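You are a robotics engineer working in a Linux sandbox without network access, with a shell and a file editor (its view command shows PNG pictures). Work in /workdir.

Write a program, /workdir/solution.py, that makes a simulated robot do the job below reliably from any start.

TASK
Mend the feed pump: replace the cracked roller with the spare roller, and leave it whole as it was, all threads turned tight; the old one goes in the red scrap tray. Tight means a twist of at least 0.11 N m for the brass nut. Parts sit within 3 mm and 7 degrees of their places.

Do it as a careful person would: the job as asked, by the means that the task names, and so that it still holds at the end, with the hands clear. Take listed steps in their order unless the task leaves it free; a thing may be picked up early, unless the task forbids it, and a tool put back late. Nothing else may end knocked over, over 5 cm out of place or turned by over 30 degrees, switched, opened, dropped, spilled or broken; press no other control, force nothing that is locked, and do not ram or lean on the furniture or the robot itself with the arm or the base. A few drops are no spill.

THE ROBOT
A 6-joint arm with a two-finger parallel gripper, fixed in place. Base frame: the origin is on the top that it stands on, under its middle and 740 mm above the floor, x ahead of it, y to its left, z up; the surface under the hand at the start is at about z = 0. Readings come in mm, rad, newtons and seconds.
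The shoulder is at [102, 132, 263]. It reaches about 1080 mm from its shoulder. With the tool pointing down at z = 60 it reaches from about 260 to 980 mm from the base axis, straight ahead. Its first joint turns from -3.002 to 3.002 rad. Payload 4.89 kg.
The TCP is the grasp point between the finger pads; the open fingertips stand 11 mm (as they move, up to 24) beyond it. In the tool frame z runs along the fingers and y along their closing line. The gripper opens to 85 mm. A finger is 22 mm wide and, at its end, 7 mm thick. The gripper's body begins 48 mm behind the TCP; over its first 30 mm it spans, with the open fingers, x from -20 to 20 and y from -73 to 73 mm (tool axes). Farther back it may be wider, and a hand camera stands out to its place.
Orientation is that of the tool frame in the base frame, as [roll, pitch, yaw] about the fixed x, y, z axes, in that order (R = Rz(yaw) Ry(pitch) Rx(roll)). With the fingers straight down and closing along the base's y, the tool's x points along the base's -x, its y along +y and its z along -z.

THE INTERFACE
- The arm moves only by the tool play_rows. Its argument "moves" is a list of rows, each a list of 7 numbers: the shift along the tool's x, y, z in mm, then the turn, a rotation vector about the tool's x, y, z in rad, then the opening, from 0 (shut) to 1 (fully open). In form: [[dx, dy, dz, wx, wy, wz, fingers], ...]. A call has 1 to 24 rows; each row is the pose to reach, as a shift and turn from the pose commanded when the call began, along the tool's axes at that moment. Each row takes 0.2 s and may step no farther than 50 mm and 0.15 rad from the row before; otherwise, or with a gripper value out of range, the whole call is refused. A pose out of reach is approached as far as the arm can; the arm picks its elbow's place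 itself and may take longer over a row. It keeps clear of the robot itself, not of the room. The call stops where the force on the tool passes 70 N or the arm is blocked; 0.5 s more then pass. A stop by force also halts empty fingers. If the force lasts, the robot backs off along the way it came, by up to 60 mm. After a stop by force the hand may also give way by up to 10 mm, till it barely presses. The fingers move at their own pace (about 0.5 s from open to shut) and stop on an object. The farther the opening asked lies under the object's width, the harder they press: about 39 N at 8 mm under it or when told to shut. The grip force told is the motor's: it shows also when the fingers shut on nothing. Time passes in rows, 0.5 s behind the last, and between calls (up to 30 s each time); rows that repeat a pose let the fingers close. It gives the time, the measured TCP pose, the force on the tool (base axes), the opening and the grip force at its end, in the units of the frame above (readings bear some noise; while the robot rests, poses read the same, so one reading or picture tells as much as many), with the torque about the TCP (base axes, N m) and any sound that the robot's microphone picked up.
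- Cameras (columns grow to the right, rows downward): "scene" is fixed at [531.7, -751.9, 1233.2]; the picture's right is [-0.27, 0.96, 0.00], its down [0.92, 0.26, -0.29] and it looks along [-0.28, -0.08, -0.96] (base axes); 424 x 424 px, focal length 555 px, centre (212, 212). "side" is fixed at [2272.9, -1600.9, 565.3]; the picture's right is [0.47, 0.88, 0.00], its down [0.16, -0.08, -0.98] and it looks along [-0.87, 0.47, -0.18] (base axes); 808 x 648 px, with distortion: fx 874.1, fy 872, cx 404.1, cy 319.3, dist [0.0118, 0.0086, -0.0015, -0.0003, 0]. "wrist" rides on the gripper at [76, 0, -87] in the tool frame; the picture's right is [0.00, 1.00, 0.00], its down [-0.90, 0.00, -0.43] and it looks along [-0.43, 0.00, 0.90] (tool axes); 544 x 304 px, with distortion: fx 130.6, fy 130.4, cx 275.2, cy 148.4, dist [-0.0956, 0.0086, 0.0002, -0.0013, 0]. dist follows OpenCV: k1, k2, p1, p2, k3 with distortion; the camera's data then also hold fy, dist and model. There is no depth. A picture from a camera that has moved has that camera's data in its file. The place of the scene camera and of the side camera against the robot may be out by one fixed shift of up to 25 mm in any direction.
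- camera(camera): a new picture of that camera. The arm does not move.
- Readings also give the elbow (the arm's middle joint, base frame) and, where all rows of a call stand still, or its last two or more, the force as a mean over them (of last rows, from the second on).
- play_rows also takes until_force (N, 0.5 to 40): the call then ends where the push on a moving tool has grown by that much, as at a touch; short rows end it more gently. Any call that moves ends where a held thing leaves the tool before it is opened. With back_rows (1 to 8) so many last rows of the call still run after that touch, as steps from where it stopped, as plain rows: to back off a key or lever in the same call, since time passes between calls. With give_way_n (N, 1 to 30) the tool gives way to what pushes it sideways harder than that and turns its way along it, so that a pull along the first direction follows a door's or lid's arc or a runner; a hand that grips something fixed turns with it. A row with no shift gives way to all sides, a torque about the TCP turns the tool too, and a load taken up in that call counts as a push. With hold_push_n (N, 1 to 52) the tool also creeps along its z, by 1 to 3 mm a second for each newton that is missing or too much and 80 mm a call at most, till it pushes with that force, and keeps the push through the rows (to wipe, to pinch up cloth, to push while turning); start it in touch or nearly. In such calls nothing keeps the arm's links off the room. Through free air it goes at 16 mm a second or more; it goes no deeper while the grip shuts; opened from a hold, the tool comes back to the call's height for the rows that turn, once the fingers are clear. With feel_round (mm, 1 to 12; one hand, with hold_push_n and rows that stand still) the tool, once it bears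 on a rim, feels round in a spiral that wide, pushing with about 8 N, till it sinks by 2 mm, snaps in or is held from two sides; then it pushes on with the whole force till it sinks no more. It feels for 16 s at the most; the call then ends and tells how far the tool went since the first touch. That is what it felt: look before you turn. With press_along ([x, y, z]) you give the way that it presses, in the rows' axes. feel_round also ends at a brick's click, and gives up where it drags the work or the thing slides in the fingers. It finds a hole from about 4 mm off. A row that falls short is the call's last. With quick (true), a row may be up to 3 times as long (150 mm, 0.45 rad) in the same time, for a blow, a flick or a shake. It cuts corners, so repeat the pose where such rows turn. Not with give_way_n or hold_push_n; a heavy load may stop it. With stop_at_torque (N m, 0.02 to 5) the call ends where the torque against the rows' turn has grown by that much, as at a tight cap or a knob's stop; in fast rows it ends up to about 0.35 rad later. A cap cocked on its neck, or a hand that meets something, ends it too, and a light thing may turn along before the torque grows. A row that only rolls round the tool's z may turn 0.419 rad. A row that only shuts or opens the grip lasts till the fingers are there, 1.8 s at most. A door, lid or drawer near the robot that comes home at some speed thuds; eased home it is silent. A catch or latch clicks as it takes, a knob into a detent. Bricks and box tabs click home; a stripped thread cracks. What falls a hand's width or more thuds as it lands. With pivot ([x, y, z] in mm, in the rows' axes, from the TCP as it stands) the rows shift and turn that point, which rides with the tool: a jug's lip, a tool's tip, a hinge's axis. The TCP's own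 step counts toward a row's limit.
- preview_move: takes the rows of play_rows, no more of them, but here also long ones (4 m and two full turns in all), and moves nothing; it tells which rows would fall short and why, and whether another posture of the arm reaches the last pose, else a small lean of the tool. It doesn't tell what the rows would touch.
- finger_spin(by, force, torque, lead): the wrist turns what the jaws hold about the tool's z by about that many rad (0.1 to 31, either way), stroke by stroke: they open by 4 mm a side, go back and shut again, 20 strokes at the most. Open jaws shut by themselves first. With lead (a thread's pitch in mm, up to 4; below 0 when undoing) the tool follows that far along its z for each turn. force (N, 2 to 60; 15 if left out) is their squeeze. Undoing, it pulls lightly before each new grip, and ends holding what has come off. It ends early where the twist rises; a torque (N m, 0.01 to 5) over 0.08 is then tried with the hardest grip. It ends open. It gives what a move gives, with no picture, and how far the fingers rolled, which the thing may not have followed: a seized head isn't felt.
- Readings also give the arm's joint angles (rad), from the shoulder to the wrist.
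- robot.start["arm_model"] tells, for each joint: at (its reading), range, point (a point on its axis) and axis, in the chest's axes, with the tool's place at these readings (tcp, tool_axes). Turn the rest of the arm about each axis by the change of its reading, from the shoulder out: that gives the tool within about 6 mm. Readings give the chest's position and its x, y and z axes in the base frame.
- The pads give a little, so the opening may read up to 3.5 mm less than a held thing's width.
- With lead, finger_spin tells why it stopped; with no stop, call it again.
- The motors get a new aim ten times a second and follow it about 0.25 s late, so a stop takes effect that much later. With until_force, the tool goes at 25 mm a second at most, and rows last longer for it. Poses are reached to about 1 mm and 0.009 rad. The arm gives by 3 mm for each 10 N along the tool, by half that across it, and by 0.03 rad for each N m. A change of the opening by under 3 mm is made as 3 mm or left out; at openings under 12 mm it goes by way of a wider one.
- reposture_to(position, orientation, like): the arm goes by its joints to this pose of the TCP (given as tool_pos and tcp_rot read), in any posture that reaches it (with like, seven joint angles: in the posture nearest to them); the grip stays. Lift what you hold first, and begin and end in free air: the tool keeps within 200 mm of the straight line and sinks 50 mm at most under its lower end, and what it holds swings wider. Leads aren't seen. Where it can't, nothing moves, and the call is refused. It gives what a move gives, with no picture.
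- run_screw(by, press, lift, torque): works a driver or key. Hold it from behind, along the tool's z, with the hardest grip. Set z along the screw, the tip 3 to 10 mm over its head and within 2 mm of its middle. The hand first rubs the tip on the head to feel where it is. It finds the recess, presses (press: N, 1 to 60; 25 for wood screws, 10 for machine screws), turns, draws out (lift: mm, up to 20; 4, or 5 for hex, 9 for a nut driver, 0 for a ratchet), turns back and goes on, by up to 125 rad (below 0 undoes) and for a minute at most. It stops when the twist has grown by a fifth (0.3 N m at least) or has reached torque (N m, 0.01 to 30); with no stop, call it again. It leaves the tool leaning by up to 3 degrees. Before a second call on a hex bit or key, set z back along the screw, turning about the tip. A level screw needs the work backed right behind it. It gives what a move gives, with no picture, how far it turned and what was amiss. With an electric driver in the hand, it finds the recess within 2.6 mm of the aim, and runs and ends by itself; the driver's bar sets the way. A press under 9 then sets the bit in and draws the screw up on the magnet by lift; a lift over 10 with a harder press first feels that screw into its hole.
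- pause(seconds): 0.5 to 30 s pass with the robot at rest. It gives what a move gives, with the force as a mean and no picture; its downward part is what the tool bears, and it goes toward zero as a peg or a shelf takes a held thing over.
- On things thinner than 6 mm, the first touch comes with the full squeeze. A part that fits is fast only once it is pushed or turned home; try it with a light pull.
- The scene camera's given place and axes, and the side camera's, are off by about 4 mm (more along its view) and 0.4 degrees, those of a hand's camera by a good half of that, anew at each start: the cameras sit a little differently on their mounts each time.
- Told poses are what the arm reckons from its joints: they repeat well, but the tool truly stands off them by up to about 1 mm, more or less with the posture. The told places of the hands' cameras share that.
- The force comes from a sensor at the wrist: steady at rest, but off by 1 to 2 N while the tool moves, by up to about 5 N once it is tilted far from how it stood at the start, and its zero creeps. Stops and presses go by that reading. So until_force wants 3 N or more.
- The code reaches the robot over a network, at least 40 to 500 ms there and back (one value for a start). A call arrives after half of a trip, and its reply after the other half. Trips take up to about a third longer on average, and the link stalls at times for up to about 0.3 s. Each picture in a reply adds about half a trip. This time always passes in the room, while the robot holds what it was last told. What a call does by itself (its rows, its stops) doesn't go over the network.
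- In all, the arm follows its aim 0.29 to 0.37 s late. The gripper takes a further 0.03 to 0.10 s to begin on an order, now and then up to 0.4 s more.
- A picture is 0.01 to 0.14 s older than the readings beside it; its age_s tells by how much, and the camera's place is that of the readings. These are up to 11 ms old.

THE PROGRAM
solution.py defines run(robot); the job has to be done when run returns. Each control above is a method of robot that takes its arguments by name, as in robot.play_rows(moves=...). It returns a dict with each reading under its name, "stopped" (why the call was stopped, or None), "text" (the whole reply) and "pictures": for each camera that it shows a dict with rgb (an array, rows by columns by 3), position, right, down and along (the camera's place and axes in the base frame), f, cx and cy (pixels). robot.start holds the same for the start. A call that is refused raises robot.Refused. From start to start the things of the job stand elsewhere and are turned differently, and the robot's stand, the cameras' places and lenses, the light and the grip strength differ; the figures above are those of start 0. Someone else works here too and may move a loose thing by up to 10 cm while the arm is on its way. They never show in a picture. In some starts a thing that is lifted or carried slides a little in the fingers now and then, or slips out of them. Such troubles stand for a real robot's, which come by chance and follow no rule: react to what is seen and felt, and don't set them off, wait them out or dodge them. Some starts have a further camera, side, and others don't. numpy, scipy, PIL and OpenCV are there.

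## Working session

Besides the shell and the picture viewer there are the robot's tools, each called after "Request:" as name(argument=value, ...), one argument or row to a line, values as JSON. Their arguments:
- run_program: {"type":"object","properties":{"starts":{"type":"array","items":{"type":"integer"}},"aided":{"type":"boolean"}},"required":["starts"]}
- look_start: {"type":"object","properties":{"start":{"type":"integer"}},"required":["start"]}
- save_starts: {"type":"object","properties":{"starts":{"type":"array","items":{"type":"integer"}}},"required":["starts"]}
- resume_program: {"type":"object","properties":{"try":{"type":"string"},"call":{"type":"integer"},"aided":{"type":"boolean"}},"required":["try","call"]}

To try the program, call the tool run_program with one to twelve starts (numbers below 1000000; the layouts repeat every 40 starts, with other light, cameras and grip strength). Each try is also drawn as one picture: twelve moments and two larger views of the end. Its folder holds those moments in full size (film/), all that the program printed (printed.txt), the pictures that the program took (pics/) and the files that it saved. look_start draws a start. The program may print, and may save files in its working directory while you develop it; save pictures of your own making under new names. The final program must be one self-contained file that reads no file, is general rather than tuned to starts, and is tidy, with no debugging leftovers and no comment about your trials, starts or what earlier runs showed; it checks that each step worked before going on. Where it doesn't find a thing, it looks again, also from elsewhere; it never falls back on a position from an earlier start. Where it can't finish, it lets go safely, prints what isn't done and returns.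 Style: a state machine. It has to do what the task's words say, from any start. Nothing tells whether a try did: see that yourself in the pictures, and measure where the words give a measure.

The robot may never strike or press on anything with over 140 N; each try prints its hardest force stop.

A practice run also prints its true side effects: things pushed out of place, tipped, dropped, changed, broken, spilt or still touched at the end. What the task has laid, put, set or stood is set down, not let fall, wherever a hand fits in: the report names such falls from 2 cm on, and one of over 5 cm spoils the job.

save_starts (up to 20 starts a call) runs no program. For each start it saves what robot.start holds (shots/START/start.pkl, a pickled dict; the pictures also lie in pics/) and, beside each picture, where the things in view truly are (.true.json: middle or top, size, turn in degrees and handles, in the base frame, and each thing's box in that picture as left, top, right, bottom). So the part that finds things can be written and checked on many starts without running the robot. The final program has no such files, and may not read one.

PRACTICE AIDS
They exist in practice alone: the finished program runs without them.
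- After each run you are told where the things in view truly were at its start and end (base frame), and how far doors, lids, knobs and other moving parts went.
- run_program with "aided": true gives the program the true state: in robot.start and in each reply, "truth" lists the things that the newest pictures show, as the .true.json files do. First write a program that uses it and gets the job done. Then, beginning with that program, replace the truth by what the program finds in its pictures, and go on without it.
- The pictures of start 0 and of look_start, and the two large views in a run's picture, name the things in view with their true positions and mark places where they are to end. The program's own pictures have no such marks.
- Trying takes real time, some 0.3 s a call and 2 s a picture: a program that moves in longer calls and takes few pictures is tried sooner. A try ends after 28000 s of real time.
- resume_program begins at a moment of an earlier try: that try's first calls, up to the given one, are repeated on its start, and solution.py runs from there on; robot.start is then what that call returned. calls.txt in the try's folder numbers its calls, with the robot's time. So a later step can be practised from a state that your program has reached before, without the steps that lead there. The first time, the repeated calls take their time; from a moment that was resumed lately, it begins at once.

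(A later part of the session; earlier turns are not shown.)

```bash
cd /workdir; cat dev/p2.py; sed -n 205,258p runs/046_start6018/calls.txt; cat dev/build.sh
```

```text
# ---------------------------------------------------------------------------- the arm

SHOULDER = np.array([60.0, 0.0, 263.0])
UPPER_ARM, FOREARM, WRIST_OFFSET, STRETCH = 425.0, 392.0, 133.7, 806.0
FULL_OPENING, TIP, CAMERA_SIDE, WRIST_ROLL = 85.0, 24.0, 76.0, 2.8

TURNS = sorted(np.linspace(-np.pi, np.pi, 24, endpoint=False), key=abs)


def axes(yaw, tilt):
    """The tool's axes. The yaw points to the camera's side; a tilt swings the fingers that way."""
    return about_z(yaw) @ np.diag([1, -1, -1]) @ about_y(tilt)


def bearing(point):
    return np.arctan2(point[1] - SHOULDER[1], point[0] - SHOULDER[0])


def heading(point):
    """Angle of the arm's first joint when its wrist stands over the point."""
    return bearing(point) - np.arcsin(min(1.0, WRIST_OFFSET / apart(point, SHOULDER)))


def tool_pose(point, yaw, tilt=0.0):
    """A pose (x, y, z, yaw, tilt) whose yaw is counted from the middle of the wrist's range."""
    middle = heading(point) + np.pi
    return np.array([*point, middle + wrap(yaw - middle), tilt])


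def raised(pose, by):
    return pose + [0, 0, by, 0, 0]


def at_height(pose, z):
    return raised(pose, z - pose[2])


def drawn_back(pose, by):
    return pose - np.append(by * axes(*pose[3:])[:, 2], [0, 0])


def line(start, end, step):
    count = max(np.linalg.norm(end[:3] - start[:3]) / step, np.linalg.norm(end[3:] - start[3:]) / 0.12, 1)
    return list(np.linspace(start, end, int(np.ceil(count)) + 1)[1:])


def hand_spheres(pose, opening):
    """Spheres (x, y, z, radius) that cover the camera, the gripper and its fingers."""
    spheres = [[CAMERA_SIDE, 0, -95, 24], [50, 0, -105, 20], [0, 0, -65, 22]]
    for side in (-1, 1):
        spheres += [[x, side * (opening / 2 + 4), z, 6] for x in (-6, 6) for z in (18, 6, -6)]
        spheres += [[0, side * (opening / 2 + 14), -22, 17], [0, side * (opening / 4 + 36), -42, 19],
                    [0, side * 52, -64, 22]]
    spheres = np.array(spheres, float)
    return np.column_stack([pose[:3] + spheres[:, :3] @ axes(*pose[3:]).T, spheres[:, 3]])


def arm_spheres(pose):
    """Spheres that cover the forearm and the wrist, and by how much the arm is overstretched;
    None where it cannot take the pose at all."""
    camera_side, _, fingers = axes(*pose[3:]).T
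    hand = pose[:3] - 242 * fingers
    side = about_z(heading(hand))[:, 1]
    link = np.cross(side, fingers) / np.linalg.norm(np.cross(side, fingers))
    wrist, shoulder = hand + 100 * link, SHOULDER + (WRIST_OFFSET - 127) * side
    knuckle = wrist - 127 * side
    span = np.linalg.norm(knuckle - shoulder)
    if not 250 < span < STRETCH + 24 or link @ camera_side < np.cos(WRIST_ROLL + 0.1):
        return None, 0
    way, along = (knuckle - shoulder) / span, min((span ** 2 + UPPER_ARM ** 2 - FOREARM ** 2) / (2 * span), UPPER_ARM)
    elbow = shoulder + along * way + np.sqrt(UPPER_ARM ** 2 - along ** 2) * np.cross(way, side)
    limbs = ((elbow, knuckle, 16), (knuckle - 20 * side, wrist + 20 * side, 6),
             (wrist + 20 * link, hand, 5), (hand, pose[:3] - 85 * fingers, 7))
    centres = np.vstack([np.linspace(*limb) for limb in limbs])
    return np.column_stack([centres, np.full(len(centres), 41.0)]), max(span - STRETCH, 0)


class Arm:
    """Turns poses in the base frame into the robot's relative rows."""

    def __init__(self, robot):
        self.robot, self.reading = robot, robot.start
        self.opening = min(self.width, FULL_OPENING)
        self.unloaded, self.heard = 0.0, ""
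        self.adopt_reading()

    position = property(lambda self: np.array(self.reading["tool_pos"], float))
    rotation = property(lambda self: Rotation.from_euler("xyz", self.reading["tcp_rot"]).as_matrix())
    width = property(lambda self: self.reading["width"])
    roll = property(lambda self: self.reading["joint angles"][-1])
    push = property(lambda self: self.reading.get("mean force", self.reading["force"])[2] - self.unloaded)

    def adopt_reading(self):
        """Take the measured pose for the commanded one."""
        side, fingers = np.cross(UP, self.rotation[:, 1]), self.rotation[:, 2]
        self.pose = tool_pose(self.position, np.arctan2(side[1], side[0]), np.arctan2(fingers @ side, -fingers[2]))
        self.aim = self.position, self.rotation

    def aim_at(self, pose):
        self.pose, self.aim = pose, (pose[:3], axes(*pose[3:]))

    def send(self, rows, **options):
        """Play rows; tells why the robot stopped early, or None."""
        moves = [[*map(float, row), self.opening / FULL_OPENING] for row in rows]
        self.reading = self.robot.play_rows(moves=moves, **options)
        self.heard += self.reading.get("heard", "")
        return self.reading["stopped"]

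    def follow(self, poses, **options):
        for first in range(0, len(poses), 24):
            batch, (origin, tool) = poses[first:first + 24], self.aim
            rows = [[*(pose[:3] - origin) @ tool, *Rotation.from_matrix(tool.T @ axes(*pose[3:])).as_rotvec()]
                    for pose in batch]
            stopped = self.send(rows, **options)
            if stopped:
                self.adopt_reading()
                return stopped
            self.aim_at(batch[-1])
        return None

    def move(self, goal, step=40.0):
        """Go straight through free air."""
        for _ in range(2):
            stopped = self.follow(line(self.pose, goal, step))
            if stopped:
                raise Trouble(f"the arm stopped on its way ({stopped})")
            if np.linalg.norm(self.position - goal[:3]) < 5:
                return
            self.adopt_reading()
            if np.linalg.norm(self.reading["force"]) > 8:
                raise Trouble("the hand met something on its way")
        raise NoRoom("the arm fell short of its goal")

    def rise(self, z):
        """Go up to a height; where the robot's own stand is in the way, swing towards the front."""
        for _ in range(8):
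            with contextlib.suppress(NoRoom):
                return self.move(at_height(self.pose, max(z, self.pose[2])))
            turn = -0.06 * np.sign(bearing(self.pose))
            self.move(np.append(SHOULDER + about_z(turn) @ (self.pose[:3] - SHOULDER), self.pose[3:] + [turn, 0]))
        raise NoRoom("the arm cannot rise")

    def retreat(self, by):
        """Draw the fingers back, as far as the arm reaches."""
        with contextlib.suppress(NoRoom):
            self.move(drawn_back(self.pose, by), 12)

    def align(self, goal):
        """Come down onto a pose, always the same way round, until the joints' play is cancelled."""
        across = np.append(about_z(heading(goal)) @ [0, 3.0, 0], [0.02, 0])
        path = [raised(goal + across, 8), raised(goal, 8), raised(goal, 8), raised(goal, 4), goal, goal]
        for _ in range(4):
            stopped = self.follow(line(self.pose, path[0], 30) + path[1:])
            if stopped:
                raise Trouble(f"the arm stopped on its way ({stopped})")
            lean = Rotation.from_matrix(axes(*goal[3:]).T @ self.rotation).magnitude()
            if apart(self.position, goal) < 0.5 and lean < 0.008:
                break
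            self.adopt_reading()
        self.unloaded += self.push

    def lower(self, goal, force, step=2.0):
        """Go down to a pose; tells whether something was touched before that."""
        start = self.pose
        stopped = self.follow(line(start, goal, step), until_force=force)
        if stopped and "force" not in stopped:
            raise Trouble(f"the arm stopped on its way down ({stopped})")
        if stopped:
            self.aim_at(start + (goal - start) * (self.position[2] - start[2]) / (goal[2] - start[2]))
        return bool(stopped)

    def press(self, force):
        """Push down with a force for a while."""
        self.send([[0] * 6] * 15, hold_push_n=force)
        self.adopt_reading()

    def drag(self, by, force):
        """Push down while the leaning hand backs off along the floor."""
        back = np.append(level(drawn_back(self.pose, 1) - self.pose), [0, 0])
        self.follow(line(self.pose, self.pose + by * back / np.linalg.norm(back), 2),
                    hold_push_n=force, press_along=(-UP @ self.rotation).tolist())
        self.adopt_reading()

    def tug(self):
        """Whether what the fingers hold is fast."""
        pose = self.pose
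        self.follow([raised(pose, 5)] * 4)
        fast = self.push < -2
        self.follow([pose] * 3)
        return fast

    def grip(self, opening):
        self.opening = opening
        self.send([[0] * 6] * 2)
        return self.width

    def roll_to(self, roll, pitch=0.0, **options):
        """Roll the wrist (up: clockwise from above), following a thread of this pitch."""
        before, angle = self.roll, roll - self.roll
        stroke = np.array([0, 0, angle * pitch / (2 * np.pi), 0, 0, angle])
        rows = list(np.linspace(0, stroke, int(abs(angle) / 0.4) + 2)[1:])
        stopped = self.send(rows + rows[-1:], **options)
        done = stroke * (np.clip((self.roll - before) / angle, 0, 1) if stopped else 1)
        self.aim_at(self.pose - [0, 0, done[2], done[5], 0])
        return stopped

    def tighten(self, torque):
        """Spin a nut down; tells whether it stood still under the torque."""
        self.reading = self.robot.finger_spin(by=8, force=25, torque=torque, lead=PITCH)
        self.opening = self.width
        self.adopt_reading()
        return "torque" in (self.reading["stopped"] or "") and abs(self.reading["fingers rolled"]) < 0.6


# ---------------------------------------------------------------------------- the bench

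class Grasp(namedtuple("Grasp", "part width offset axes tilt lean")):
    """How a part sits in the hand (its middle and its axes, told in the tool's axes), the hand's
    tilt for setting it down, and the lean in which it then comes to rest."""

    lean_held = property(lambda self: np.arccos(np.clip(axes(0, self.tilt)[2] @ self.axes[:, 2], -1, 1)))

    def pose(self, point, yaw):
        """The pose, with this yaw of the tool, that sets the part's middle down at a point."""
        return tool_pose(point - axes(yaw, self.tilt) @ self.offset, yaw, self.tilt)

    def place(self, pose):
        tool = axes(*pose[3:])
        across = tool @ self.axes[:, 1]
        return Place(pose[:3] + tool @ self.offset, np.arctan2(-across[0], across[1]), self.lean)

    def spheres(self, pose):
        rim, body = (self.part.spread - 9) * circle(12), self.part.drums[-1]
        low = min(body.low + 9, 0)
        rims = np.vstack([rim + z * UP for z in (low, max(low, body.high - 9))])
        return np.column_stack([pose[:3] + (self.offset + rims @ self.axes.T) @ axes(*pose[3:]).T, np.full(24, 9.0)])


def grasp_of(part, place, yaw, tilt=0.0):
    """A grasp of the part at its place, and the pose in which it is made. Upside down, the cover
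    is taken by its rim and the retainer by a ring."""
    tool, width = axes(yaw, tilt), 2 * part.drums[0].radius
    own = tool.T @ place.axes
    if place.lean > QUARTER and part is not NUT:
        width, handle = (3, [0, SHELL.radius - 1, SHELL.low + 10]) if part is COVER else (15, PINS[0] - 4.5 * UP)
        offset = [0, 0, TIP - 4] - own @ handle
    elif place.lean == QUARTER and part is not COVER:
        offset = np.array([0, 0, TIP - 2])
    else:
        top = tool.T @ place.end_towards(UP).axes[:, 2] if part is NUT else own[:, 2]
        offset = [0, 0, TIP - 10] - (part.tips + abs(top) @ [11, 0, 10]) * top
    return Grasp(part, width, offset, own, tilt, place.lean), tool_pose(place.point - tool @ offset, yaw, tilt)


def handholds(part, place):
    """The places that look alike for a fallen part, each with the hand's yaw for gripping it."""
    if part in (COVER, NUT):
        turns = TURNS if place.lean == np.pi else [0]
    else:
        turns = [0, THIRD, -THIRD] if part is RETAINER else [0, np.pi]
    return [(place._replace(yaw=place.yaw + turn), place.yaw + turn - QUARTER * (part is RETAINER)) for turn in turns]


def righting_grasps(part, place):
    """The hand takes a fallen part leaning one way and sets it down leaning the other way, so that
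    it tips upright. Overturned, the cover and the nut first tip onto their sides."""
    low, high = (-0.6, 0.7) if place.lean == np.pi else (-0.5, 0.6)
    lean, swing = QUARTER if part is not RETAINER and place.lean > QUARTER else 0.0, min(place.lean, high - low)
    swings = (0, low, low + swing), (np.pi, high, high - swing)
    for (same, yaw), (turn, first, last) in itertools.product(handholds(part, place), swings):
        grasp, pose = grasp_of(part, same, yaw + turn, first)
        yield grasp._replace(tilt=last, lean=lean), pose


def moving_grasps(part, place):
    """Grasps that carry a fallen part as it lies."""
    tilts = (0,) if part is COVER else (0, 0.25, -0.25, 0.45, -0.45)
    turns = (0, np.pi) if part in (COVER, RETAINER) else (0, QUARTER)
    for tilt, turn, (same, yaw) in itertools.product(tilts, turns, handholds(part, place)):
        yield grasp_of(part, same, yaw + turn, tilt)


def to_box(points, low, high):
    return np.linalg.norm(np.maximum(np.maximum(low - points, points - high), 0), axis=1)


def to_drums(points, drums):
    """Distance to the nearest of some standing drums (x, y, radius, top)."""
    x, y, radius, top = np.reshape(drums, (-1, 4)).T[..., None]
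    beside, above = apart(points.T, (x, y)) - radius, points[:, 2] - top
    return np.hypot(np.maximum(beside, 0), np.maximum(above, 0)).min(0, initial=np.inf)


def to_sheet(points, left, right, start, end):
    """Distance to a sheet that runs along x, and from start to end in y and z."""
    way, offset = np.subtract(end, start), points[:, 1:] - start
    across = offset - np.clip(offset @ way / (way @ way), 0, 1)[:, None] * way
    return np.hypot(np.linalg.norm(across, axis=1), points[:, 0] - np.clip(points[:, 0], left, right))


class Bench:
    """What stands in the arm's way. The frame has the pump at its origin, the scrap tray
    towards x and the standing cards towards y."""

    ROOMY = 12.0

    def __init__(self, pump):
        self.frame = self.pump = pump
        self.tray, self.card_foot = pump.point, 0.0  # both are measured from high above
        self.fitted, self.loose = {COVER, NUT, RETAINER, CRACKED}, {}
        self.shunned = []  # spots where a part could not be set down

    facing = property(lambda self: self.frame.yaw + QUARTER)

    def measure_card(self, view):
        """The pump's card hides the mat from its foot on."""
        strip = grid(Place(self.frame.to_base([-230, 25, 0]), self.frame.yaw), (100, 45), 0, 1)
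        self.card_foot = (np.median(view.colour_at("mat", strip), axis=1) > 0.4).sum() - 20.0

    def past_tray(self, points):
        """How far points lie outside the tray's walls, as seen from above."""
        return (abs((points - self.tray) @ self.frame.axes)[..., :2] - TRAY_HALF).max(-1)

    def floor(self, point):
        """Height of what a loose part rests on there."""
        if apart(point, self.pump.point) < HEAD_RADIUS - 8:
            return ROTOR_TOP
        if (abs(self.pump.to_own(point)[:2]) < BODY_HALF).all():
            return BODY_TOP
        return TRAY_FLOOR if self.past_tray(point) < 0 else 0.0

    def mistaken(self, part, point):
        """The pump's own rollers, the tube's track and the head's rim are as pale as the spare."""
        return part is SPARE and to_drums(self.pump.to_own(point)[None], HEAD)[0] < 1

    def distance(self, points, ignore=None):
        """How far the points are from the cards, the wall, the pump, the tray and the loose parts."""
        own, at_pump, foot = self.frame.to_own(points), self.pump.to_own(points), self.card_foot
        drums = [drum for part, place in self.loose.items() if part is not ignore for drum in part.footprint(place)]
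        if COVER in self.fitted:
            drums.append((*self.pump.point[:2], COVER.spread, COVER.seat + 8))
        return np.min([to_sheet(own, -520, -60, (foot - 4, 0), (foot + 148, 264)),
                       to_sheet(own, -520, -60, (foot + 148, 264), (foot + 170, 264)),
                       to_sheet(own, -45, 378, (98, 0), (130, 264)),
                       to_sheet(own, -45, 378, (130, 264), (296, 0)),
                       to_box(own, [435, -70, 0], [700, 300, 265]),
                       own[:, 0] + 525,
                       to_box(at_pump, [*-BODY_HALF, 0], [*BODY_HALF, BODY_TOP]),
                       to_box(at_pump, [-50, -76, 0], [50, 0, 42]),
                       np.hypot(self.past_tray(points), np.maximum(points[:, 2] - TRAY_TOP, 0)),
                       to_drums(at_pump, HEAD), to_drums(points, drums)], axis=0)

    def gaps(self, poses, opening, grasp=None, ignore=None):
        """For each pose, the least gap between the bench and the robot with what it holds.
        The arm's shape is known less well than the hand's, so its gaps count half."""
        def gap(pose):
            arm, overstretch = arm_spheres(pose)
            if arm is None:
                return -100.0
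            spheres = np.vstack([arm, hand_spheres(pose, opening)] + ([grasp.spheres(pose)] if grasp else []))
            if (spheres[:, 2] - spheres[:, 3]).min() < -4:
                return -100.0
            each = self.distance(spheres[:, :3], ignore) - spheres[:, 3]
            return min(each[:len(arm)].min() / 2, each[len(arm):].min(), -overstretch or np.inf)

        return np.array([gap(pose) for pose in poses])

    def best(self, options, room):
        """The first option that is roomy, else the roomiest one that is free at all."""
        tried = [(0.0, None)]
        for option in options:
            tried.append((room(option), option))
            if tried[-1][0] >= self.ROOMY:
                break
        choice = max(tried, key=lambda trial: trial[0])[1]
        if choice is None:
            raise NoRoom("there is no room for the arm")
        return choice

    def route(self, start, goal, opening, grasp):
        """Corners of a free way: up, across and down. What is held stays as low as it can."""
        def ends(pose):
            return [pose] + [at_height(pose, z) for z in (70, 120, 185, 240, 300, 340) if z > pose[2] + 10]

        def upright(pose):
            x = self.frame.to_own(pose[:3])[0]
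            return np.append(self.frame.to_base([x, -70, pose[2]]), [pose[3], 0])

        def crossings(a, b):
            """Straight, round the front of the pump, with the hand's turn first or last, or by a step.
            A leaning hand may also stand up and go along the middle of the mat."""
            x, y, _ = self.frame.to_own((a + b)[:3] / 2)
            front = np.append(self.frame.to_base([x, min(y, -130), max(a[2], b[2])]), (a + b)[3:] / 2)
            steps = line(a, b, 25)[:-1] if grasp and abs(a[2] - b[2]) > 30 else []
            yield from ([], [front], [np.append(a[:3], b[3:])], [np.append(b[:3], a[3:])])
            yield from ([at_height(pose, a[2]), at_height(pose, b[2])] for pose in steps)
            if max(abs(a[4]), abs(b[4])) > 0.1:
                yield [upright(a), upright(b)]

        def effort(corners):
            points = np.array(corners)[:, :3]
            heights = (points[1:, 2] + points[:-1, 2]) / 2 - min(start[2], goal[2])
            return np.linalg.norm(np.diff(points, axis=0), axis=1) @ (1 + heights / 25 * bool(grasp)) + len(points)

        def room(corners):
            """Near its ends a way may be as tight as they are."""
            poses = np.array([pose for a, b in zip(corners, corners[1:]) for pose in line(a, b, 16)])
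            near = [gap + 0.3 * np.linalg.norm((poses - end)[:, :3], axis=1) for end, gap in zip((start, goal), tight)]
            allowance = np.clip(self.ROOMY + 1 - np.minimum(*near), 0, 25)
            return (self.gaps(poses, opening, grasp) + allowance).min()

        tight = self.gaps([start, goal], opening, grasp)
        ways = [[start, a, *via, b, goal] for a in ends(start) for b in ends(goal) for via in crossings(a, b)]
        way = self.best(sorted(ways, key=effort), room)
        return [b for a, b in zip(way, way[1:]) if b is not a]

    def viewpoint(self, point, height, opening, grasp):
        """A pose from which the wrist camera looks as straight down on a point as may be. For a
        point far from the robot the hand turns aside, so as not to hide it."""
        def pose(aside, turn, rise):
            eye, yaw = point + about_z(self.facing) @ [aside, 0, height + rise], self.facing + turn
            return tool_pose(eye - about_z(yaw) @ [CAMERA_SIDE, 0, 0], yaw)

        stands = [(0, 0), (36, 0), (CAMERA_SIDE, 0), *itertools.product((50, 100, 150, 220), (1.6, -1.6))]
        poses = [pose(*stand, rise) for stand in stands for rise in (0, 40, 100)]
        return self.best(poses, lambda pose: self.gaps([pose], opening, grasp)[0])

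    def room_to_take(self, part, pose):
        poses = [raised(pose, 20), *(drawn_back(pose, by) for by in (0, 25, 52))]
        return self.gaps(poses, part.opening, ignore=part).min() + 4

    def room_to_return(self, part, place):
        """The room for taking a part up again, though it may have settled a little askew."""
        if not place.lean:
            return self.room_to_take(part, grasp_of(part, place, self.facing)[1])
        askew = [righting_grasps(part, place._replace(yaw=place.yaw + error)) for error in (-0.1, 0.1)]
        return min(max(self.room_to_take(part, pose) for _, pose in grasps) for grasps in askew)

    def plan_grasp(self, part, place):
        """A grasp of a loose part, and its pose: upright and square to the bench if possible.
        A fallen part is moved as it lies only where there is little room to right it."""
        def room(option):
            return min(self.room_to_take(part, option[1]), 6 if option[0].lean == place.lean > 0 else np.inf)

        if place.lean:
            return self.best([*righting_grasps(part, place), *moving_grasps(part, place)], room)
        usual = self.facing + (wrap(place.yaw - self.pump.yaw, part.symmetry) if part.symmetry else 0)
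        leaning = [(turn, side * tilt) for tilt in (0.2, 0.35, 0.5, 0.65) for turn in TURNS for side in (1, -1)]
        options = [(turn, 0) for turn in TURNS] + leaning
        return self.best((grasp_of(part, place, usual + turn, tilt) for turn, tilt in options), room)

    def plan_parking(self, grasp, near):
        """A pose that puts the held part on the mat, near a point and well away from the rest."""
        part = grasp.part
        others = [(place.point, other.spread + 40 * (COVER in (part, other))) for other, place in self.loose.items()]
        others += [(self.tray, TRAY_HALF[0] + 40 * (part is COVER)), (self.pump.point, 85)]
        others += [(point, 30) for point in self.shunned]

        def drawback(point):
            crowding = sum(max(0, size + part.spread + 45 - apart(point, other)) for other, size in others)
            astray = abs(apart(point, self.pump.point) - 300) if part is COVER else apart(point, near)
            return 5 * crowding + astray + 1.5 * apart(point, SHOULDER)

        def room(pose):
            """The hand also has to get away, and to come back for the part."""
            gap = self.gaps([pose, raised(pose, 45), raised(pose, 130)], part.opening, grasp).min()
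            if gap <= 0:
                return gap
            return min(gap, self.room_to_take(part, pose), self.room_to_return(part, grasp.place(pose)) - 4)

        spots = grid(Place(self.frame.to_base([0, -120, 0]), self.frame.yaw), (320, 80), part.rest(grasp.lean_held), 20)
        spots = sorted(spots.reshape(-1, 3), key=drawback)[:150]
        turns = TURNS if grasp.tilt or grasp.lean else (0,)
        return self.best((grasp.pose(spot, self.facing + turn) for spot in spots for turn in turns), room)

    def plan_scrapping(self, grasp):
        """A pose that puts the held part in the tray; the hand may lean away from the cards."""
        spot = self.tray + about_z(self.frame.yaw) @ [-10, -14, TRAY_FLOOR + grasp.part.rest()]
        poses = [grasp._replace(tilt=tilt).pose(spot, self.facing) for tilt in np.arange(0, 0.36, 0.05)]
        return self.best(poses, lambda pose: self.gaps([pose], grasp.part.opening)[0] + 4)

    def likely_spots(self, view, part, hand):
        """Where on the mat, in the tray or on the pump the picture shows the part's colour; best first."""
        def free(point):
            x, y, _ = self.frame.to_own(point)
            sight = np.linspace(point, view.eye, 40)[2:-4]
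            past_hand = np.linalg.norm(sight[:, None] - hand[2:, :3], axis=2) > hand[2:, 3]
            known = any(apart(point, place.point) < other.spread + 6 for other, place in self.loose.items())
            return (y < (self.card_foot + 15 if x < -60 else 95) and not known and not self.mistaken(part, point)
                    and past_hand.all() and self.distance(sight).min() > 0)

        knob, found = part.drums[0], []
        radii = knob.radius / 2, (part.spread + knob.radius) / 2 + 3
        for lean in (0, *part.leans):
            height = part.rest(lean) + knob.high / 2
            mat = grid(Place(self.frame.to_base([0, -130, 0]), self.frame.yaw), (480, 230), height, 2)
            top = grid(self.pump, BODY_HALF, BODY_TOP + 6 + height, 2)
            on_mat, on_top = (blobs(view, part.colour, points, *radii) for points in (mat, top))
            on_mat *= mean_within(view.colour_at("mat", mat) + view.colour_at("red", mat), 14)
            if part is SPARE:  # beside the mat the bench is as pale as the roller
                on_mat = np.maximum(on_mat, specks(view, part.colour, mat, radii[0]))
            found += peaks(on_mat, mat, 15, 0.05)
            if part is not COVER or not lean:
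                found += peaks((0.3 if part is COVER else 0.6) * on_top, top, 15, 0.05)
        spots = []
        for _, point in sorted(found, key=lambda peak: -peak[0]):
            if all(apart(*view.project(np.array([point, other]))) > 4 for other in spots) and free(point):
                spots.append(point)
        return spots
205 325.0 s camera
206 327.2 s play_rows
207 328.5 s play_rows
208 328.6 s camera
209 330.6 s play_rows
210 332.7 s play_rows
211 333.9 s play_rows
212 335.2 s play_rows
213 336.4 s play_rows
214 338.1 s play_rows
215 339.0 s play_rows
216 340.9 s play_rows
217 342.8 s play_rows
218 345.0 s play_rows
219 346.4 s play_rows
220 348.7 s play_rows
221 353.2 s play_rows
222 354.7 s play_rows
223 356.0 s play_rows
224 357.7 s play_rows
225 361.6 s play_rows
226 362.9 s play_rows
227 366.8 s play_rows
228 368.1 s play_rows
229 371.8 s play_rows
230 373.1 s play_rows
231 378.4 s play_rows
232 379.7 s play_rows
233 383.4 s play_rows
234 384.7 s play_rows
235 388.6 s play_rows
236 389.9 s play_rows
237 393.6 s play_rows
238 394.9 s play_rows
239 398.8 s play_rows
240 400.1 s play_rows
241 403.8 s play_rows
242 405.1 s play_rows
243 410.0 s play_rows
244 444.6 s finger_spin
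245 456.8 s finger_spin
246 457.9 s play_rows
247 459.1 s play_rows
248 460.7 s play_rows
249 460.7 s camera
250 461.7 s play_rows
251 461.8 s camera
252 464.2 s play_rows
253 464.3 s camera
254 467.0 s play_rows
255 468.1 s play_rows
256 468.1 s camera
257 470.2 s play_rows
258 472.1 s play_rows
cd /workdir
cat dev/p1.py dev/p2.py dev/p3.py > /tmp/final.py
if [ "$1" = final ]; then cp /tmp/final.py solution.py; else cat /tmp/final.py dev/logged.py dev/hooks.py $2 > solution.py; fi
python3 -m py_compile solution.py; python3 -m pyflakes /tmp/final.py 2>/dev/null; wc -l /tmp/final.py
```

```bash
cd /workdir; cp solution.py /tmp/final_bak7.py; cat > solution.py <<'EOF'
import numpy as np
def run(robot):
    s = robot.start
    print(s['text'][:900])
    def show(r, tag):
        print(tag, 'roll %.3f' % r['joint angles'][-1], 'tq', r['wrist_torque'], 'F', r['force'], 'w', r['width'], r['stopped'])
    r = robot.play_rows(moves=[[0,0,0,0,0,0,0.0]]*3); show(r, 'shut')
    for i in range(12):
        r = robot.play_rows(moves=[[0,0,0,0,0,0.02,0.0]]*3); show(r, i)
        if abs(r['wrist_torque'][2]) > 0.2: break
    r = robot.play_rows(moves=[[0,0,0,0,0,0,0.5]]*3); show(r, 'open')
EOF
grep -n finger_spin runs/046_start60{17,21,22,23}/calls.txt
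```

```text
runs/046_start6017/calls.txt:256:256 562.8 s finger_spin
runs/046_start6017/calls.txt:257:257 575.0 s finger_spin
runs/046_start6021/calls.txt:243:243 444.1 s finger_spin
runs/046_start6021/calls.txt:244:244 456.4 s finger_spin
runs/046_start6022/calls.txt:253:253 504.3 s finger_spin
runs/046_start6022/calls.txt:254:254 516.4 s finger_spin
runs/046_start6023/calls.txt:255:255 476.8 s finger_spin
runs/046_start6023/calls.txt:256:256 488.3 s finger_spin
```

Request:
resume_program(
  try="046_start6018",
  call=245,
  aided=true,
)

```text
start 6018: the program ran to its end; ended at 461 s after 3 calls; force stops 0; side effects: none; picture: runs/047_start6018/film.png
truly, at the start (base frame, mm): spare roller middle [72.0, -873.0, 10.0], turned -15.0 degrees; pump roller middle [185.0, -749.0, 77.0], turned 0.0 degrees; pump roller middle [145.0, -749.0, 77.0], turned 0.0 degrees; roller retainer middle [165.0, -766.0, 95.0], turned 0.0 degrees; brass nut middle [165.0, -760.0, 110.0], turned 0.0 degrees; pump cover middle [165.0, -760.0, 98.0], turned 0.0 degrees; cracked roller middle [165.0, -783.0, 77.0], turned 0.0 degrees; red scrap tray inside top [435.0, -765.0, 4.0], turned 0.0 degrees; fermenter leaflet middle [330.0, -564.0, 133.0], turned 180.0 degrees; head plate middle [465.0, -345.0, 16.0], turned 180.0 degrees; thumb nut middle [397.0, -200.0, 8.0], turned 180.0 degrees; fermenter vessel middle [155.0, -300.0, 68.0], turned -180.0 degrees; impeller middle [215.0, -172.0, 9.0], turned 180.0 degrees
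truly, at the end (base frame, mm): spare roller middle [166.0, -783.0, 77.0], turned -15.0 degrees; pump roller middle [185.0, -749.0, 77.0], turned 0.0 degrees; pump roller middle [146.0, -749.0, 77.0], turned 0.0 degrees; roller retainer middle [166.0, -766.0, 95.0], turned 0.0 degrees; brass nut middle [165.0, -760.0, 110.0], turned -158.0 degrees; pump cover middle [-139.0, -793.0, 43.0], turned 0.0 degrees; cracked roller middle [424.0, -781.0, 14.0], turned -1.0 degrees; red scrap tray inside top [435.0, -765.0, 4.0], turned 0.0 degrees; feed pump middle [165.0, -766.0, 57.0], turned 0.0 degrees; fermenter leaflet middle [330.0, -564.0, 133.0], turned 180.0 degrees; scrap tray middle [435.0, -765.0, 11.0], turned 0.0 degrees; pump leaflet middle [-114.0, -560.0, 133.0], turned -3.0 degrees; air sparger middle [26.0, -415.0, 71.0], turned 180.0 degrees; acidity probe middle [-21.0, -414.0, 61.0], turned 180.0 degrees; oxygen probe middle [-69.0, -414.0, 61.0], turned 180.0 degrees; harvest tube middle [3.0, -366.0, 63.0], turned -180.0 degrees
time_s: 456.8
tool_pos: [164.6, -760.5, 129.4]
tcp_rot: [3.14, 0.002, 1.142]
force: [0.5, 0.6, 0.1]
mean force: [0.39, 0.28, 0.01]
wrist_torque: [-0.09, 0.08, 0.0]
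width: 32.4
grip_force: 0.1
joint angles: [-1.609, 0.813, 0.0, 1.243, 2.059, 1.571, 0.391]
elbow: [54.9, -309.0, 555.1]
chest position: [0.0, -0.1, 263.0]
chest axes: [[1.0, 0.0, 0.0], [0.0, 1.0, 0.0], [0.0, 0.0, 1.0]]
fingers rolled: 0.017
strokes: 2
stopped: the twist at the wrist rose to the torque asked for
shut roll 0.391 tq [-0.07, 0.09, 0.0] F [0.6, 0.5, 0.4] w 21.2 None
0 roll 0.400 tq [-0.03, 0.06, 0.3] F [0.2, 0.2, 0.4] w 21.2 None
open roll 0.408 tq [-0.09, 0.08, -0.01] F [0.5, 0.7, -0.2] w 42.4 None
```

```bash
cd /workdir; sh dev/build.sh final; md5sum solution.py; cat runs/046_start6019/printed.txt; sed -n '185,345p' runs/046_start6019/calls.txt | awk '{printf "%s %s %s | ", $1,$2,$4} NR%6==0{print ""}'; echo; cat dev/sim.py; cat /tmp/lp.py; cat dev/logged.py dev/hooks.py
```

```text
1467 /tmp/final.py
2af0acc792ba46d860d8fb0c68ccceae  solution.py
Could not screw the brass nut on tight: the arm stopped on its way (stopped in row 4: the held thing left the tool; the commanded pose is now the measured one)
Could not screw the brass nut on tight: the nut is upside down
Could not screw the brass nut on tight: there is no room for the arm
Could not free the hand and look round again: there is no room for the arm
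Could not free the hand and look round again: there is no room for the arm
Not done: screw the brass nut on tight; press the cover home; take the hand clear
185 320.1 camera | 186 321.3 play_rows | 187 321.5 camera | 188 323.3 play_rows | 189 323.5 camera | 190 325.3 play_rows | 
191 326.4 play_rows | 192 326.6 camera | 193 328.7 play_rows | 194 330.7 play_rows | 195 332.8 play_rows | 196 334.8 play_rows | 
197 336.2 play_rows | 198 337.4 play_rows | 199 339.0 play_rows | 200 340.4 play_rows | 201 341.6 play_rows | 202 343.0 play_rows | 
203 343.2 camera | 204 344.4 play_rows | 205 346.4 play_rows | 206 348.4 play_rows | 207 354.1 play_rows | 208 355.5 play_rows | 
209 356.9 play_rows | 210 358.1 play_rows | 211 358.3 camera | 212 359.5 play_rows | 213 359.7 camera | 214 361.8 play_rows | 
215 362.0 camera | 216 363.5 play_rows | 217 364.7 play_rows | 218 364.9 camera | 219 367.1 play_rows | 220 369.1 play_rows | 
221 371.3 play_rows | 222 372.7 play_rows | 223 374.1 play_rows | 224 375.7 play_rows | 225 377.1 play_rows | 226 379.1 play_rows | 
227 379.4 camera | 228 382.0 play_rows | 229 382.2 camera | 230 384.2 play_rows | 231 384.4 camera | 232 387.1 play_rows | 
233 387.3 camera | 234 389.3 play_rows | 235 389.5 camera | 236 391.4 play_rows | 237 391.5 camera | 238 393.0 play_rows | 
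239 396.7 play_rows | 240 398.7 play_rows | 241 400.7 play_rows | 242 403.5 play_rows | 243 404.9 play_rows | 244 406.1 play_rows | 
245 425.6 play_rows | 246 426.6 play_rows | 247 431.7 play_rows | 248 433.1 play_rows | 249 434.9 play_rows | 250 436.7 play_rows | 
251 436.9 camera | 252 438.4 play_rows | 253 442.8 play_rows | 254 444.8 play_rows | 255 446.9 play_rows | 256 448.9 play_rows | 
257 450.9 play_rows | 258 453.7 play_rows | 259 455.1 play_rows | 260 456.5 play_rows | 261 465.4 play_rows | 262 467.2 play_rows | 
263 468.2 play_rows | 264 473.3 play_rows | 265 474.7 play_rows | 266 476.5 play_rows | 267 479.5 play_rows | 268 479.7 camera | 
269 481.2 play_rows | 270 482.4 play_rows | 271 482.6 camera | 272 484.8 play_rows | 273 486.8 play_rows | 274 488.8 play_rows | 
275 490.8 play_rows | 276 493.0 play_rows | 277 494.4 play_rows | 278 495.8 play_rows | 279 497.4 play_rows | 280 498.4 play_rows | 
281 503.7 play_rows | 282 505.1 play_rows | 283 506.9 play_rows | 284 508.2 play_rows | 285 508.4 camera | 286 509.9 play_rows | 
287 511.1 play_rows | 288 511.3 camera | 289 513.5 play_rows | 290 515.5 play_rows | 291 517.5 play_rows | 292 519.7 play_rows | 
293 521.1 play_rows | 294 522.5 play_rows | 295 524.6 play_rows | 296 525.6 play_rows | 297 527.6 play_rows | 298 529.9 play_rows | 
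299 531.3 play_rows | 300 533.7 play_rows | 301 537.7 play_rows | 302 539.4 play_rows | 303 540.8 play_rows | 304 544.5 play_rows | 
305 546.4 play_rows | 306 548.2 play_rows | 307 580.2 play_rows | 308 581.2 play_rows | 309 582.9 play_rows | 310 584.0 play_rows | 
311 585.1 play_rows | 312 590.1 play_rows | 313 591.5 play_rows | 314 593.3 play_rows | 315 596.9 play_rows | 316 597.1 camera | 
317 600.5 play_rows | 318 600.7 camera | 319 602.6 play_rows | 320 602.8 camera | 321 604.7 play_rows | 322 604.9 camera | 
323 606.9 play_rows | 324 608.0 play_rows | 325 612.2 play_rows | 326 614.2 play_rows | 327 617.0 play_rows | 328 618.4 play_rows | 
329 619.6 play_rows | 330 638.6 play_rows | 331 640.0 play_rows | 332 641.2 play_rows | 
"""offline: the Job with a kinematic arm and perfect sight.  sim.py first last [moved-probability] [seed]"""
import sys,time,json,io,contextlib,traceback
exec(open('/tmp/final.py').read())
np.set_printoptions(suppress=True,linewidth=200,precision=2)
FOOT={4:20,10:41,1:43,29:53,38:54}
import os
LYING=os.environ.get('LYING')
class W: pass
def things(s): return {x['name']:x for x in json.load(open(f'/workdir/shots/{s}/pics/000_scene.true.json'))['things']}
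def caller(n=2): return sys._getframe(n).f_code.co_name
class FakeRobot:
    class Refused(Exception): pass
class Arm(Arm):
    def __init__(s,robot):
        s.opening=85.; s._w=85.; s.unloaded=0; s.heard=''; s.aim_at(tool_pose(np.array([598.,-29,353]),0.)); s.held=None
    position=property(lambda s:s.pose[:3].copy()); width=property(lambda s:s._w); push=0
    roll=property(lambda s:heading(s.pose)+np.pi-s.pose[3])
    def adopt_reading(s): pass
    def follow(s,poses,**o):
        W.rows+=len(poses)+3
        for p in poses:
            s.aim_at(p); J=W.job; B=J.bench
            if s.held:
                q=s.held.place(p).point; d=apart(q,W.at[s.held.part].point); W.at[s.held.part]=s.held.place(p)
                if q[2]-s.held.part.rest()>60: W.high[s.held.part.name[:3]]=round(W.high.get(s.held.part.name[:3],0)+d)
            if not B: continue
            a,over=arm_spheres(p); f=sys._getframe(1); names=[]
            while f and f.f_code.co_name!='run': names.append(f.f_code.co_name); f=f.f_back
            tag=('/'.join(n for n in names[::-1] if n not in('move','travel'))[-50:],B.frame.to_own(p[:3]).round().astype(int).tolist(),round(float(wrap(p[3]-B.facing)),1),round(float(p[4]),2))
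            if a is None or over>8: W.far=tag; continue
            keep=B.loose; B.loose={}
            g=(B.distance(a[:,:3])-41).min()
            if g<W.arm[0]: W.arm=(round(g),tag)
            h=hand_spheres(p,s._w)
            B.loose={k:v for k,v in W.at.items() if apart(v.point,W.F.point)>40 and apart(v.point,p)>(40 if k is not COVER else 90)}
            if apart(p,W.F.point)>45:
                g=(B.distance(h[:,:3])-h[:,3]).min()
                if g<W.hand[0]: W.hand=(round(g),tag)
            B.loose=keep
    def align(s,goal): s.follow(line(s.pose,raised(goal,8),30)+[goal])
    def lower(s,goal,force,step=2.):
        who=caller()
        goal=raised(goal,{'set_down':sys._getframe(1).f_locals.get('doubt'),'insert':4+0.6*force+8*(force==6 and who=='insert' and W.job.grasp.place(goal).lean==0 and W.at[NUT].lean==0 and (axes(*goal[3:])@W.job.grasp.axes)[2,2]>0 and not W.flip)}.get(who,0))
        s.follow(line(s.pose,goal,8)); return who!='take'
    def drag(s,by,f): s.dragged=True
    def press(s,f): s.heard+='snap'
    def tug(s): return caller()!='unscrew'
    def grip(s,o):
        s.opening=o; s._w=o; s.held=None; W.rows+=5
        if not o:
            part=sys._getframe(1).f_locals.get('part',NUT); s._w=getattr(sys._getframe(1).f_locals.get('grasp'),'width',22)
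            s.held=sys._getframe(1).f_locals.get('grasp') or W.job.grasp; s.dragged=False
        elif caller()=='set_down':
            g=sys._getframe(1).f_locals['grasp']; part=g.part; ax=(axes(*s.pose[3:])@g.axes)[:,2]; lean=np.arccos(np.clip(ax[2],-1,1)); q=W.at[part]
            if part is NUT: lean=0 if lean<1.04 else np.pi if lean>np.pi-1.04 else QUARTER; W.flip=False
            elif part in (SPARE,CRACKED): lean=QUARTER*(min(lean,np.pi-lean)>0.66)
            elif part is COVER: lean=0 if lean<0.8 else QUARTER if lean<1.95 else np.pi
            else: lean=0 if lean<1.1 or s.dragged else np.pi
            W.at[part]=Place(level(q.point,W.job.bench.floor(q.point)+part.rest(lean)),np.arctan2(ax[1],ax[0]) if lean==QUARTER else q.yaw,lean)
            W.parks.append((part.name[:3],*W.F.to_own(W.at[part].point)[:2].round().astype(int).tolist(),*(['L'] if lean else [])))
        return s._w
    def roll_to(s,roll,pitch=0,**o): s.follow(line(s.pose,s.pose-[0,0,0,roll-s.roll,0],10)); return True
    def tighten(s,t): s.held=None; s.aim_at(raised(s.pose,-6)); return True
class FakeView:
    def __init__(s): s.picture=None
    def project(s,p): return p
    def colour_at(s,c,p): return np.eye(3)[W.pin][:,None]
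Job.look=lambda s,c=None:FakeView()
def find_pump(s): s.look_from_high(W.F.point); return W.F
Job.find_pump=find_pump
def match(view,part,guess,reach,swing=0,ways=None):
    if part.name=='rotor': return Sighting(part,guess,.5,1)
    t=W.at[part]
    if t.lean<0.01: t=t._replace(lean=0.0)
    if not part.symmetry and not t.lean: t=t._replace(yaw=guess.yaw)
    elif part.symmetry: t=t._replace(yaw=guess.yaw+wrap(t.yaw-guess.yaw,part.symmetry))
    return Sighting(part,t,.5,1) if apart(t.point,guess.point)<reach+2 else Sighting(part,guess,0,0)
def match_loose(view,part,point,floor,reach): return match(view,part,Place(point),reach)
solve_mount=lambda s,h:(NO_CORRECTION,0)
spot_tray=lambda *a:W.F.to_base([270,-5,0]); fit_pump=lambda *a:W.F
def measure_card(s,v): s.card_foot=W.foot
Bench.measure_card=measure_card
Bench.likely_spots=lambda s,v,part,h:[W.at[part].point]
_fetch=Job.fetch
def fetch(s,part,**k):
    if part not in W.moved and W.rng.random()<W.p:
        for _ in range(200):
            if LYING:
                q=W.F.to_base([W.rng.normal(-50,130) if part is not COVER else W.rng.normal(-230,80),W.rng.normal(-40,90) if part is not COVER else W.rng.normal(-10,50),0]); lean=W.rng.choice(part.leans) if W.rng.random()<.7 else 0.
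            else: q=W.at[part].point+about_z(W.rng.uniform(0,7))@[W.rng.uniform(50,100),0,0]; lean=0.
            pl=Place(level(q,part.rest(lean)),W.rng.uniform(0,6.28),lean); ok=True
            for fx,fy,r,top in part.footprint(pl):
                f=np.array([fx,fy,0]); x,y,_=W.F.to_own(f); r+=3 if LYING else 12
                ok&=bool(-320<y<(W.foot if x<-60 else 95)-r+(15 if LYING and part is COVER else 0) and (abs(x)>65+r or not -76-r<y<60+r) and apart(f,W.F.to_base([270,-5,0]))>60+r and all(apart(f,v.point)>r+k.spread for k,v in W.at.items() if k is not part))
            if ok:
                x,y,_=W.F.to_own(q); W.at[part]=pl; W.parks.append(('MOVED',part.name[:3],int(x),int(y),*([round(lean,1),round(wrap(pl.yaw-W.F.yaw),1)] if lean else []))); break
    if part is NUT and part not in W.moved and os.environ.get('FLIP'): W.flip=True
    W.moved.add(part); _fetch(s,part,**k)
Job.fetch=fetch
_pg=Bench.plan_grasp
def pg(s,part,place):
    r=_pg(s,part,place)
    if r[1][4] or abs(wrap(r[1][3]-s.facing))>0.6: W.parks.append((f'G{part.name[:3]}',round(wrap(r[1][3]-s.facing),1),round(r[1][4],2)))
    return r
Bench.plan_grasp=pg
_best=Bench.best
def best(s,o,room):
    try: return _best(s,o,room)
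    except Trouble:
        W.fail.append(caller()+'<'+caller(3)+'<'+caller(4)); W.dbg.append(dict(sys._getframe(1).f_locals)); raise
Bench.best=best
def sim(s,p=0,seed=0):
    T=things(s); c=level(T['pump cover']['centre']); yaw=np.radians(T['pump cover']['yaw'])
    W.F=Place(c,yaw); W.foot=FOOT.get(s,62); W.rng=np.random.default_rng(s+100*seed); W.p=p; W.moved=set(); W.pin=s%3
    W.at={k:Place(level(c,k.seat),yaw) for k in (COVER,NUT,RETAINER)}
    W.at[CRACKED]=Place(W.F.to_base(PINS[W.pin]+77*UP),yaw); W.at[SPARE]=Place(np.array(T['spare roller']['centre'],float))
    W.arm=W.hand=(99,); W.far=None; W.parks=[]; W.fail=[]; W.dbg=[]; W.rows=0; W.high={}; W.flip=False
    W.job=Job(FakeRobot()); out=io.StringIO(); t0=time.time()
    with contextlib.redirect_stdout(out): W.job.run()
    W.t=time.time()-t0; W.out=out.getvalue().strip().split('\n')
    return W.out[-1].startswith('The pump')
if __name__=='__main__':
    a=sys.argv; p=float(a[2]) if len(a)>2 else 0; verbose=len(a)>4
    for seed in eval(a[3]) if len(a)>3 else [0]:
      for s in eval(a[1]):
        ok=sim(s,p,seed)
        bad=not ok or len(W.out)>1 or W.arm[0]<6 or W.hand[0]<2 or W.far
        if bad or verbose:
            print(f'{s}/{seed}','ok' if ok else 'FAIL',W.fail[:2] or '',f'{W.t:.0f}s',' '.join(','.join(map(str,x)) for x in W.parks[max([0]+[i for i,x in enumerate(W.parks) if x[0]=='MOVED' and not verbose]):][:(99 if verbose else 7)]),'ARM',*(W.arm if W.arm[0]<6 else W.arm[:1]),'HAND',*(W.hand if W.hand[0]<3 else W.hand[:1]),('FAR',W.far) if W.far else '',W.out[0][:70] if len(W.out)>1 and not W.fail else '',flush=True)
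import json,glob,cv2,numpy as np
exec(open('/workdir/solution.py').read())
np.set_printoptions(suppress=True,linewidth=200,precision=2)
def pic(r,n,cam='wrist'):
    f=f'/workdir/runs/{r}/pics/{n:03d}_{cam}'; d=json.load(open(f+'.json'))
    d={k:(np.array(v) if isinstance(v,list) else v) for k,v in d.items()}; d['rgb']=cv2.imread(f+'.png')[...,::-1].copy(); return d
def sheet(ims,cols,out):
    while len(ims)%cols: ims.append(ims[0]*0)
    cv2.imwrite(out,np.vstack([np.hstack(ims[i:i+cols]) for i in range(0,len(ims),cols)])[...,::-1])
import os
def truth(s):
    T={x['name']:x for x in json.load(open(f'/workdir/shots/{s%40}/pics/000_scene.true.json'))['things']}
    return T,Place(level(T['pump cover']['centre']),np.radians(T['pump cover']['yaw']))
def hand(p):
    yaw=np.arctan2(p['right'][1],p['right'][0])+QUARTER
    return tool_pose(p['position']-about_z(yaw)@[76,0,87],yaw)
def wrists(r): return sorted(int(f.split('_')[0]) for f in os.listdir(f'/workdir/runs/{r}/pics') if f.endswith('wrist.png'))
def vantages():
    out={}
    for r in sorted(os.listdir('/workdir/runs')):
        if '_start' not in r or not os.path.isdir(f'/workdir/runs/{r}/pics'): continue
        s=int(r.split('start')[1]); T,F=truth(s)
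        for n in wrists(r)[1:5]:
            d=json.load(open(f'/workdir/runs/{r}/pics/{n:03d}_wrist.json')); o=F.to_own(np.array(d['position']))
            if n<16 and o[2]>400 and np.hypot(o[0],o[1]-16)<15: out[s]=(r,n)
    return out
def support(view,part,place):
    span=np.linspace(-1.5,1.5,31)
    edges,tangents,_=outline(part,place,view.eye); points=place.point+edges
    pixels,normals=view.project(points),view.normals(points,tangents)
    profile=view.edge(pixels+span[:,None,None]*normals,normals)
    miss,strength=span[profile.argmax(0)],profile.max(0)
    weight=strength/(strength+8)*(abs(miss)<span[-1])/(1+(miss/0.6)**2)
    facing=np.maximum(normals@circle(12)[:,:2].T,0)**2
    lines=(normals@circle(12)[:6,:2].T)**4
    return weight.mean(),(weight@lines/lines.sum(0)).min()

import json as _json
class Logged:
    """practice only: traces all calls"""
    def __init__(s, robot):
        s._r = robot; s.start = robot.start; s.Refused = robot.Refused; s.n = 0; s.tag = ''; s.last = robot.start
        s.truth = {x['name']: x for x in robot.start.get('truth', [])}
        s.f = open('trace.txt', 'w'); s.g = open('shots.jsonl', 'w')
    def note(s, *a):
        s.f.write('   # ' + ' '.join(str(np.round(x, 2).tolist()) if isinstance(x, (np.ndarray, float, np.floating)) else str(x) for x in a) + '\n'); s.f.flush()
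    def __getattr__(s, name):
        fn = getattr(s._r, name)
        def call(**kw):
            r = fn(**kw); s.n += 1
            now = {x['name']: x for x in r.get('truth', [])}
            s.truth.update(now)
            if 'tool_pos' in r: s.last = r
            if name == 'camera':
                s.g.write(_json.dumps(dict(n=s.n, tag=s.tag, cam=kw['camera'], truth=list(now.values()), tool_pos=list(s.last['tool_pos']), tcp_rot=list(s.last['tcp_rot']), width=s.last['width']), default=lambda o: np.asarray(o).tolist()) + '\n'); s.g.flush()
                s.f.write(f'{s.n} PIC {s.tag}\n')
            elif 'tool_pos' in r:
                o = {k: v for k, v in kw.items() if k != 'moves'}
                near = ''
                R = Rotation.from_euler('xyz', r['tcp_rot']).as_matrix()
                for k in ('pump cover', 'brass nut', 'roller retainer', 'cracked roller', 'spare roller'):
                    if k in now and 'centre' in now[k]:
                        q = R.T @ (np.array(now[k]['centre']) - r['tool_pos'])
                        if np.hypot(q[0], q[1]) < 12 and abs(q[2]) < (62 if k == 'pump cover' else 30): near += f" {k.split()[0 if 'roller' in k[5:] else 1][:3]}{np.round(q,1).tolist()}y{now[k]['yaw']:.0f}t{now[k].get('tilt')}"
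                snd = r.get('sound') or r.get('sounds') or ''
                s.f.write(f"{s.n} {name[:4]}{len(kw.get('moves', []))} {o or ''} t{r['time_s']:.0f} p{list(r['tool_pos'])} F{list(r.get('mean force', r['force']))} Tz{r['wrist_torque'][2]} w{r['width']} J{r['joint angles'][-1]} T{np.arccos(min(1,-R[2,2])):.2f}{near} {snd} {(r['stopped'] or '')[:90]}\n")
                extra = set(r) - {'stopped','text','time_s','tool_pos','tcp_rot','force','wrist_torque','width','grip_force','joint angles','elbow','mean force','pictures','truth','chest position','chest axes',"joints allow a turn about the tool's z of"} - {k for k in r if k.startswith('stopped in')}
                if extra: s.f.write('      ' + str({k: r[k] for k in extra}) + '\n')
            s.f.flush()
            return r
        return call

_match = match
_R = [None]; _OFFSET = [0]
def match(view, part, guess, reach, swing=0.0, ways=LEVEL):
    seen = _match(view, part, guess, reach, swing, ways)
    robot = _R[0]
    import sys
    who = sys._getframe(1).f_code.co_name
    if who == 'fit': who = sys._getframe(4).f_code.co_name + f'{guess.lean:.1f}'
    name = {'cover': 'pump cover', 'retainer': 'roller retainer'}.get(part.name, part.name)
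    err = ''
    T = robot.truth
    if T:
        if 'axis' not in robot.__dict__: robot.axis = (np.array(T['pump cover']['centre'], float), np.radians(T['pump cover']['yaw']))
        yaw0 = robot.axis[1]
        if name == 'rotor': c, y = level(robot.axis[0], 77), yaw0
        elif name in T and 'centre' in T[name]:
            c, y = np.array(T[name]['centre'], float), np.radians(T[name]['yaw'])
            if name == 'roller retainer': c = c + about_z(y) @ [0, 5.75, 0] * (T[name].get('tilt', 0) < 9)
            if name == 'pump cover': c = c + 35.5 * seen.place.axes[:, 2]
        else: c = None
        if c is not None:
            err = f"err {np.round((seen.place.point - c) @ about_z(yaw0), 1).tolist()}"
            if T.get(name, {}).get('tilt', 0) > 3: err += f" T{T[name]['tilt']}"
            elif part.symmetry: err += f" yaw {np.degrees(wrap(seen.place.yaw - y, part.symmetry)):.1f}"
    robot.note('M', who, part.name.replace(' ', '_'), f"e{seen.edge:.2f} c{seen.colour:.2f} d{np.round(seen.place.point - guess.point, 1).tolist()}", err)
    return seen

_solve = solve_mount
def solve_mount(s, h):
    r = _solve(s, h); _R[0].note('MOUNT', r[0][:3], np.degrees(r[0][3:]), float(r[1])); return r

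def _wrap_state(name):
    fn = getattr(Job, name)
    def call(self, *a, **k):
        self.robot.note('STATE' if name.upper() in State.__members__ else '>', name, *[getattr(x, 'name', '') for x in a[:1]]); self.robot.tag = name
        try: return fn(self, *a, **k)
        except Trouble as t:
            if name.upper() in State.__members__: self.robot.note('TROUBLE', str(t))
            raise
    setattr(Job, name, call)
for _n in [s.name.lower() for s in State if s is not State.DONE] + ['search', 'take', 'insert', 'set_down', 'pick_up']: _wrap_state(_n)

def run(robot):
    _R[0] = robot = Logged(robot)
    Job(robot).run()

_recover = Job.recover
def _saving_recover(self):
    b = self.bench
    if b:
        import sys
        f = sys._getframe(1)
        P = lambda p: [np.asarray(p.point).tolist(), float(p.yaw), float(p[2])]
        _json.dump(dict(time=self.robot.last['time_s'], step=f.f_locals.get('step', 0) + _OFFSET[0] * (f.f_code.co_name == 'run' and 'job' not in f.f_locals), mount=self.mount.tolist(), tint=self.mat_tint.tolist(), pin=int(self.pin),
                        doubt=self.in_doubt and self.in_doubt.name, frame=P(b.frame), pump=P(b.pump), tray=None if b.tray is None else b.tray.tolist(), foot=float(b.card_foot),
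                        fitted=[p.name for p in b.fitted], loose={p.name: P(q) for p, q in b.loose.items()}, opening=self.arm.opening), open(f'state_{self.robot.n}.json', 'w'))
    _recover(self)
Job.recover = _saving_recover
```

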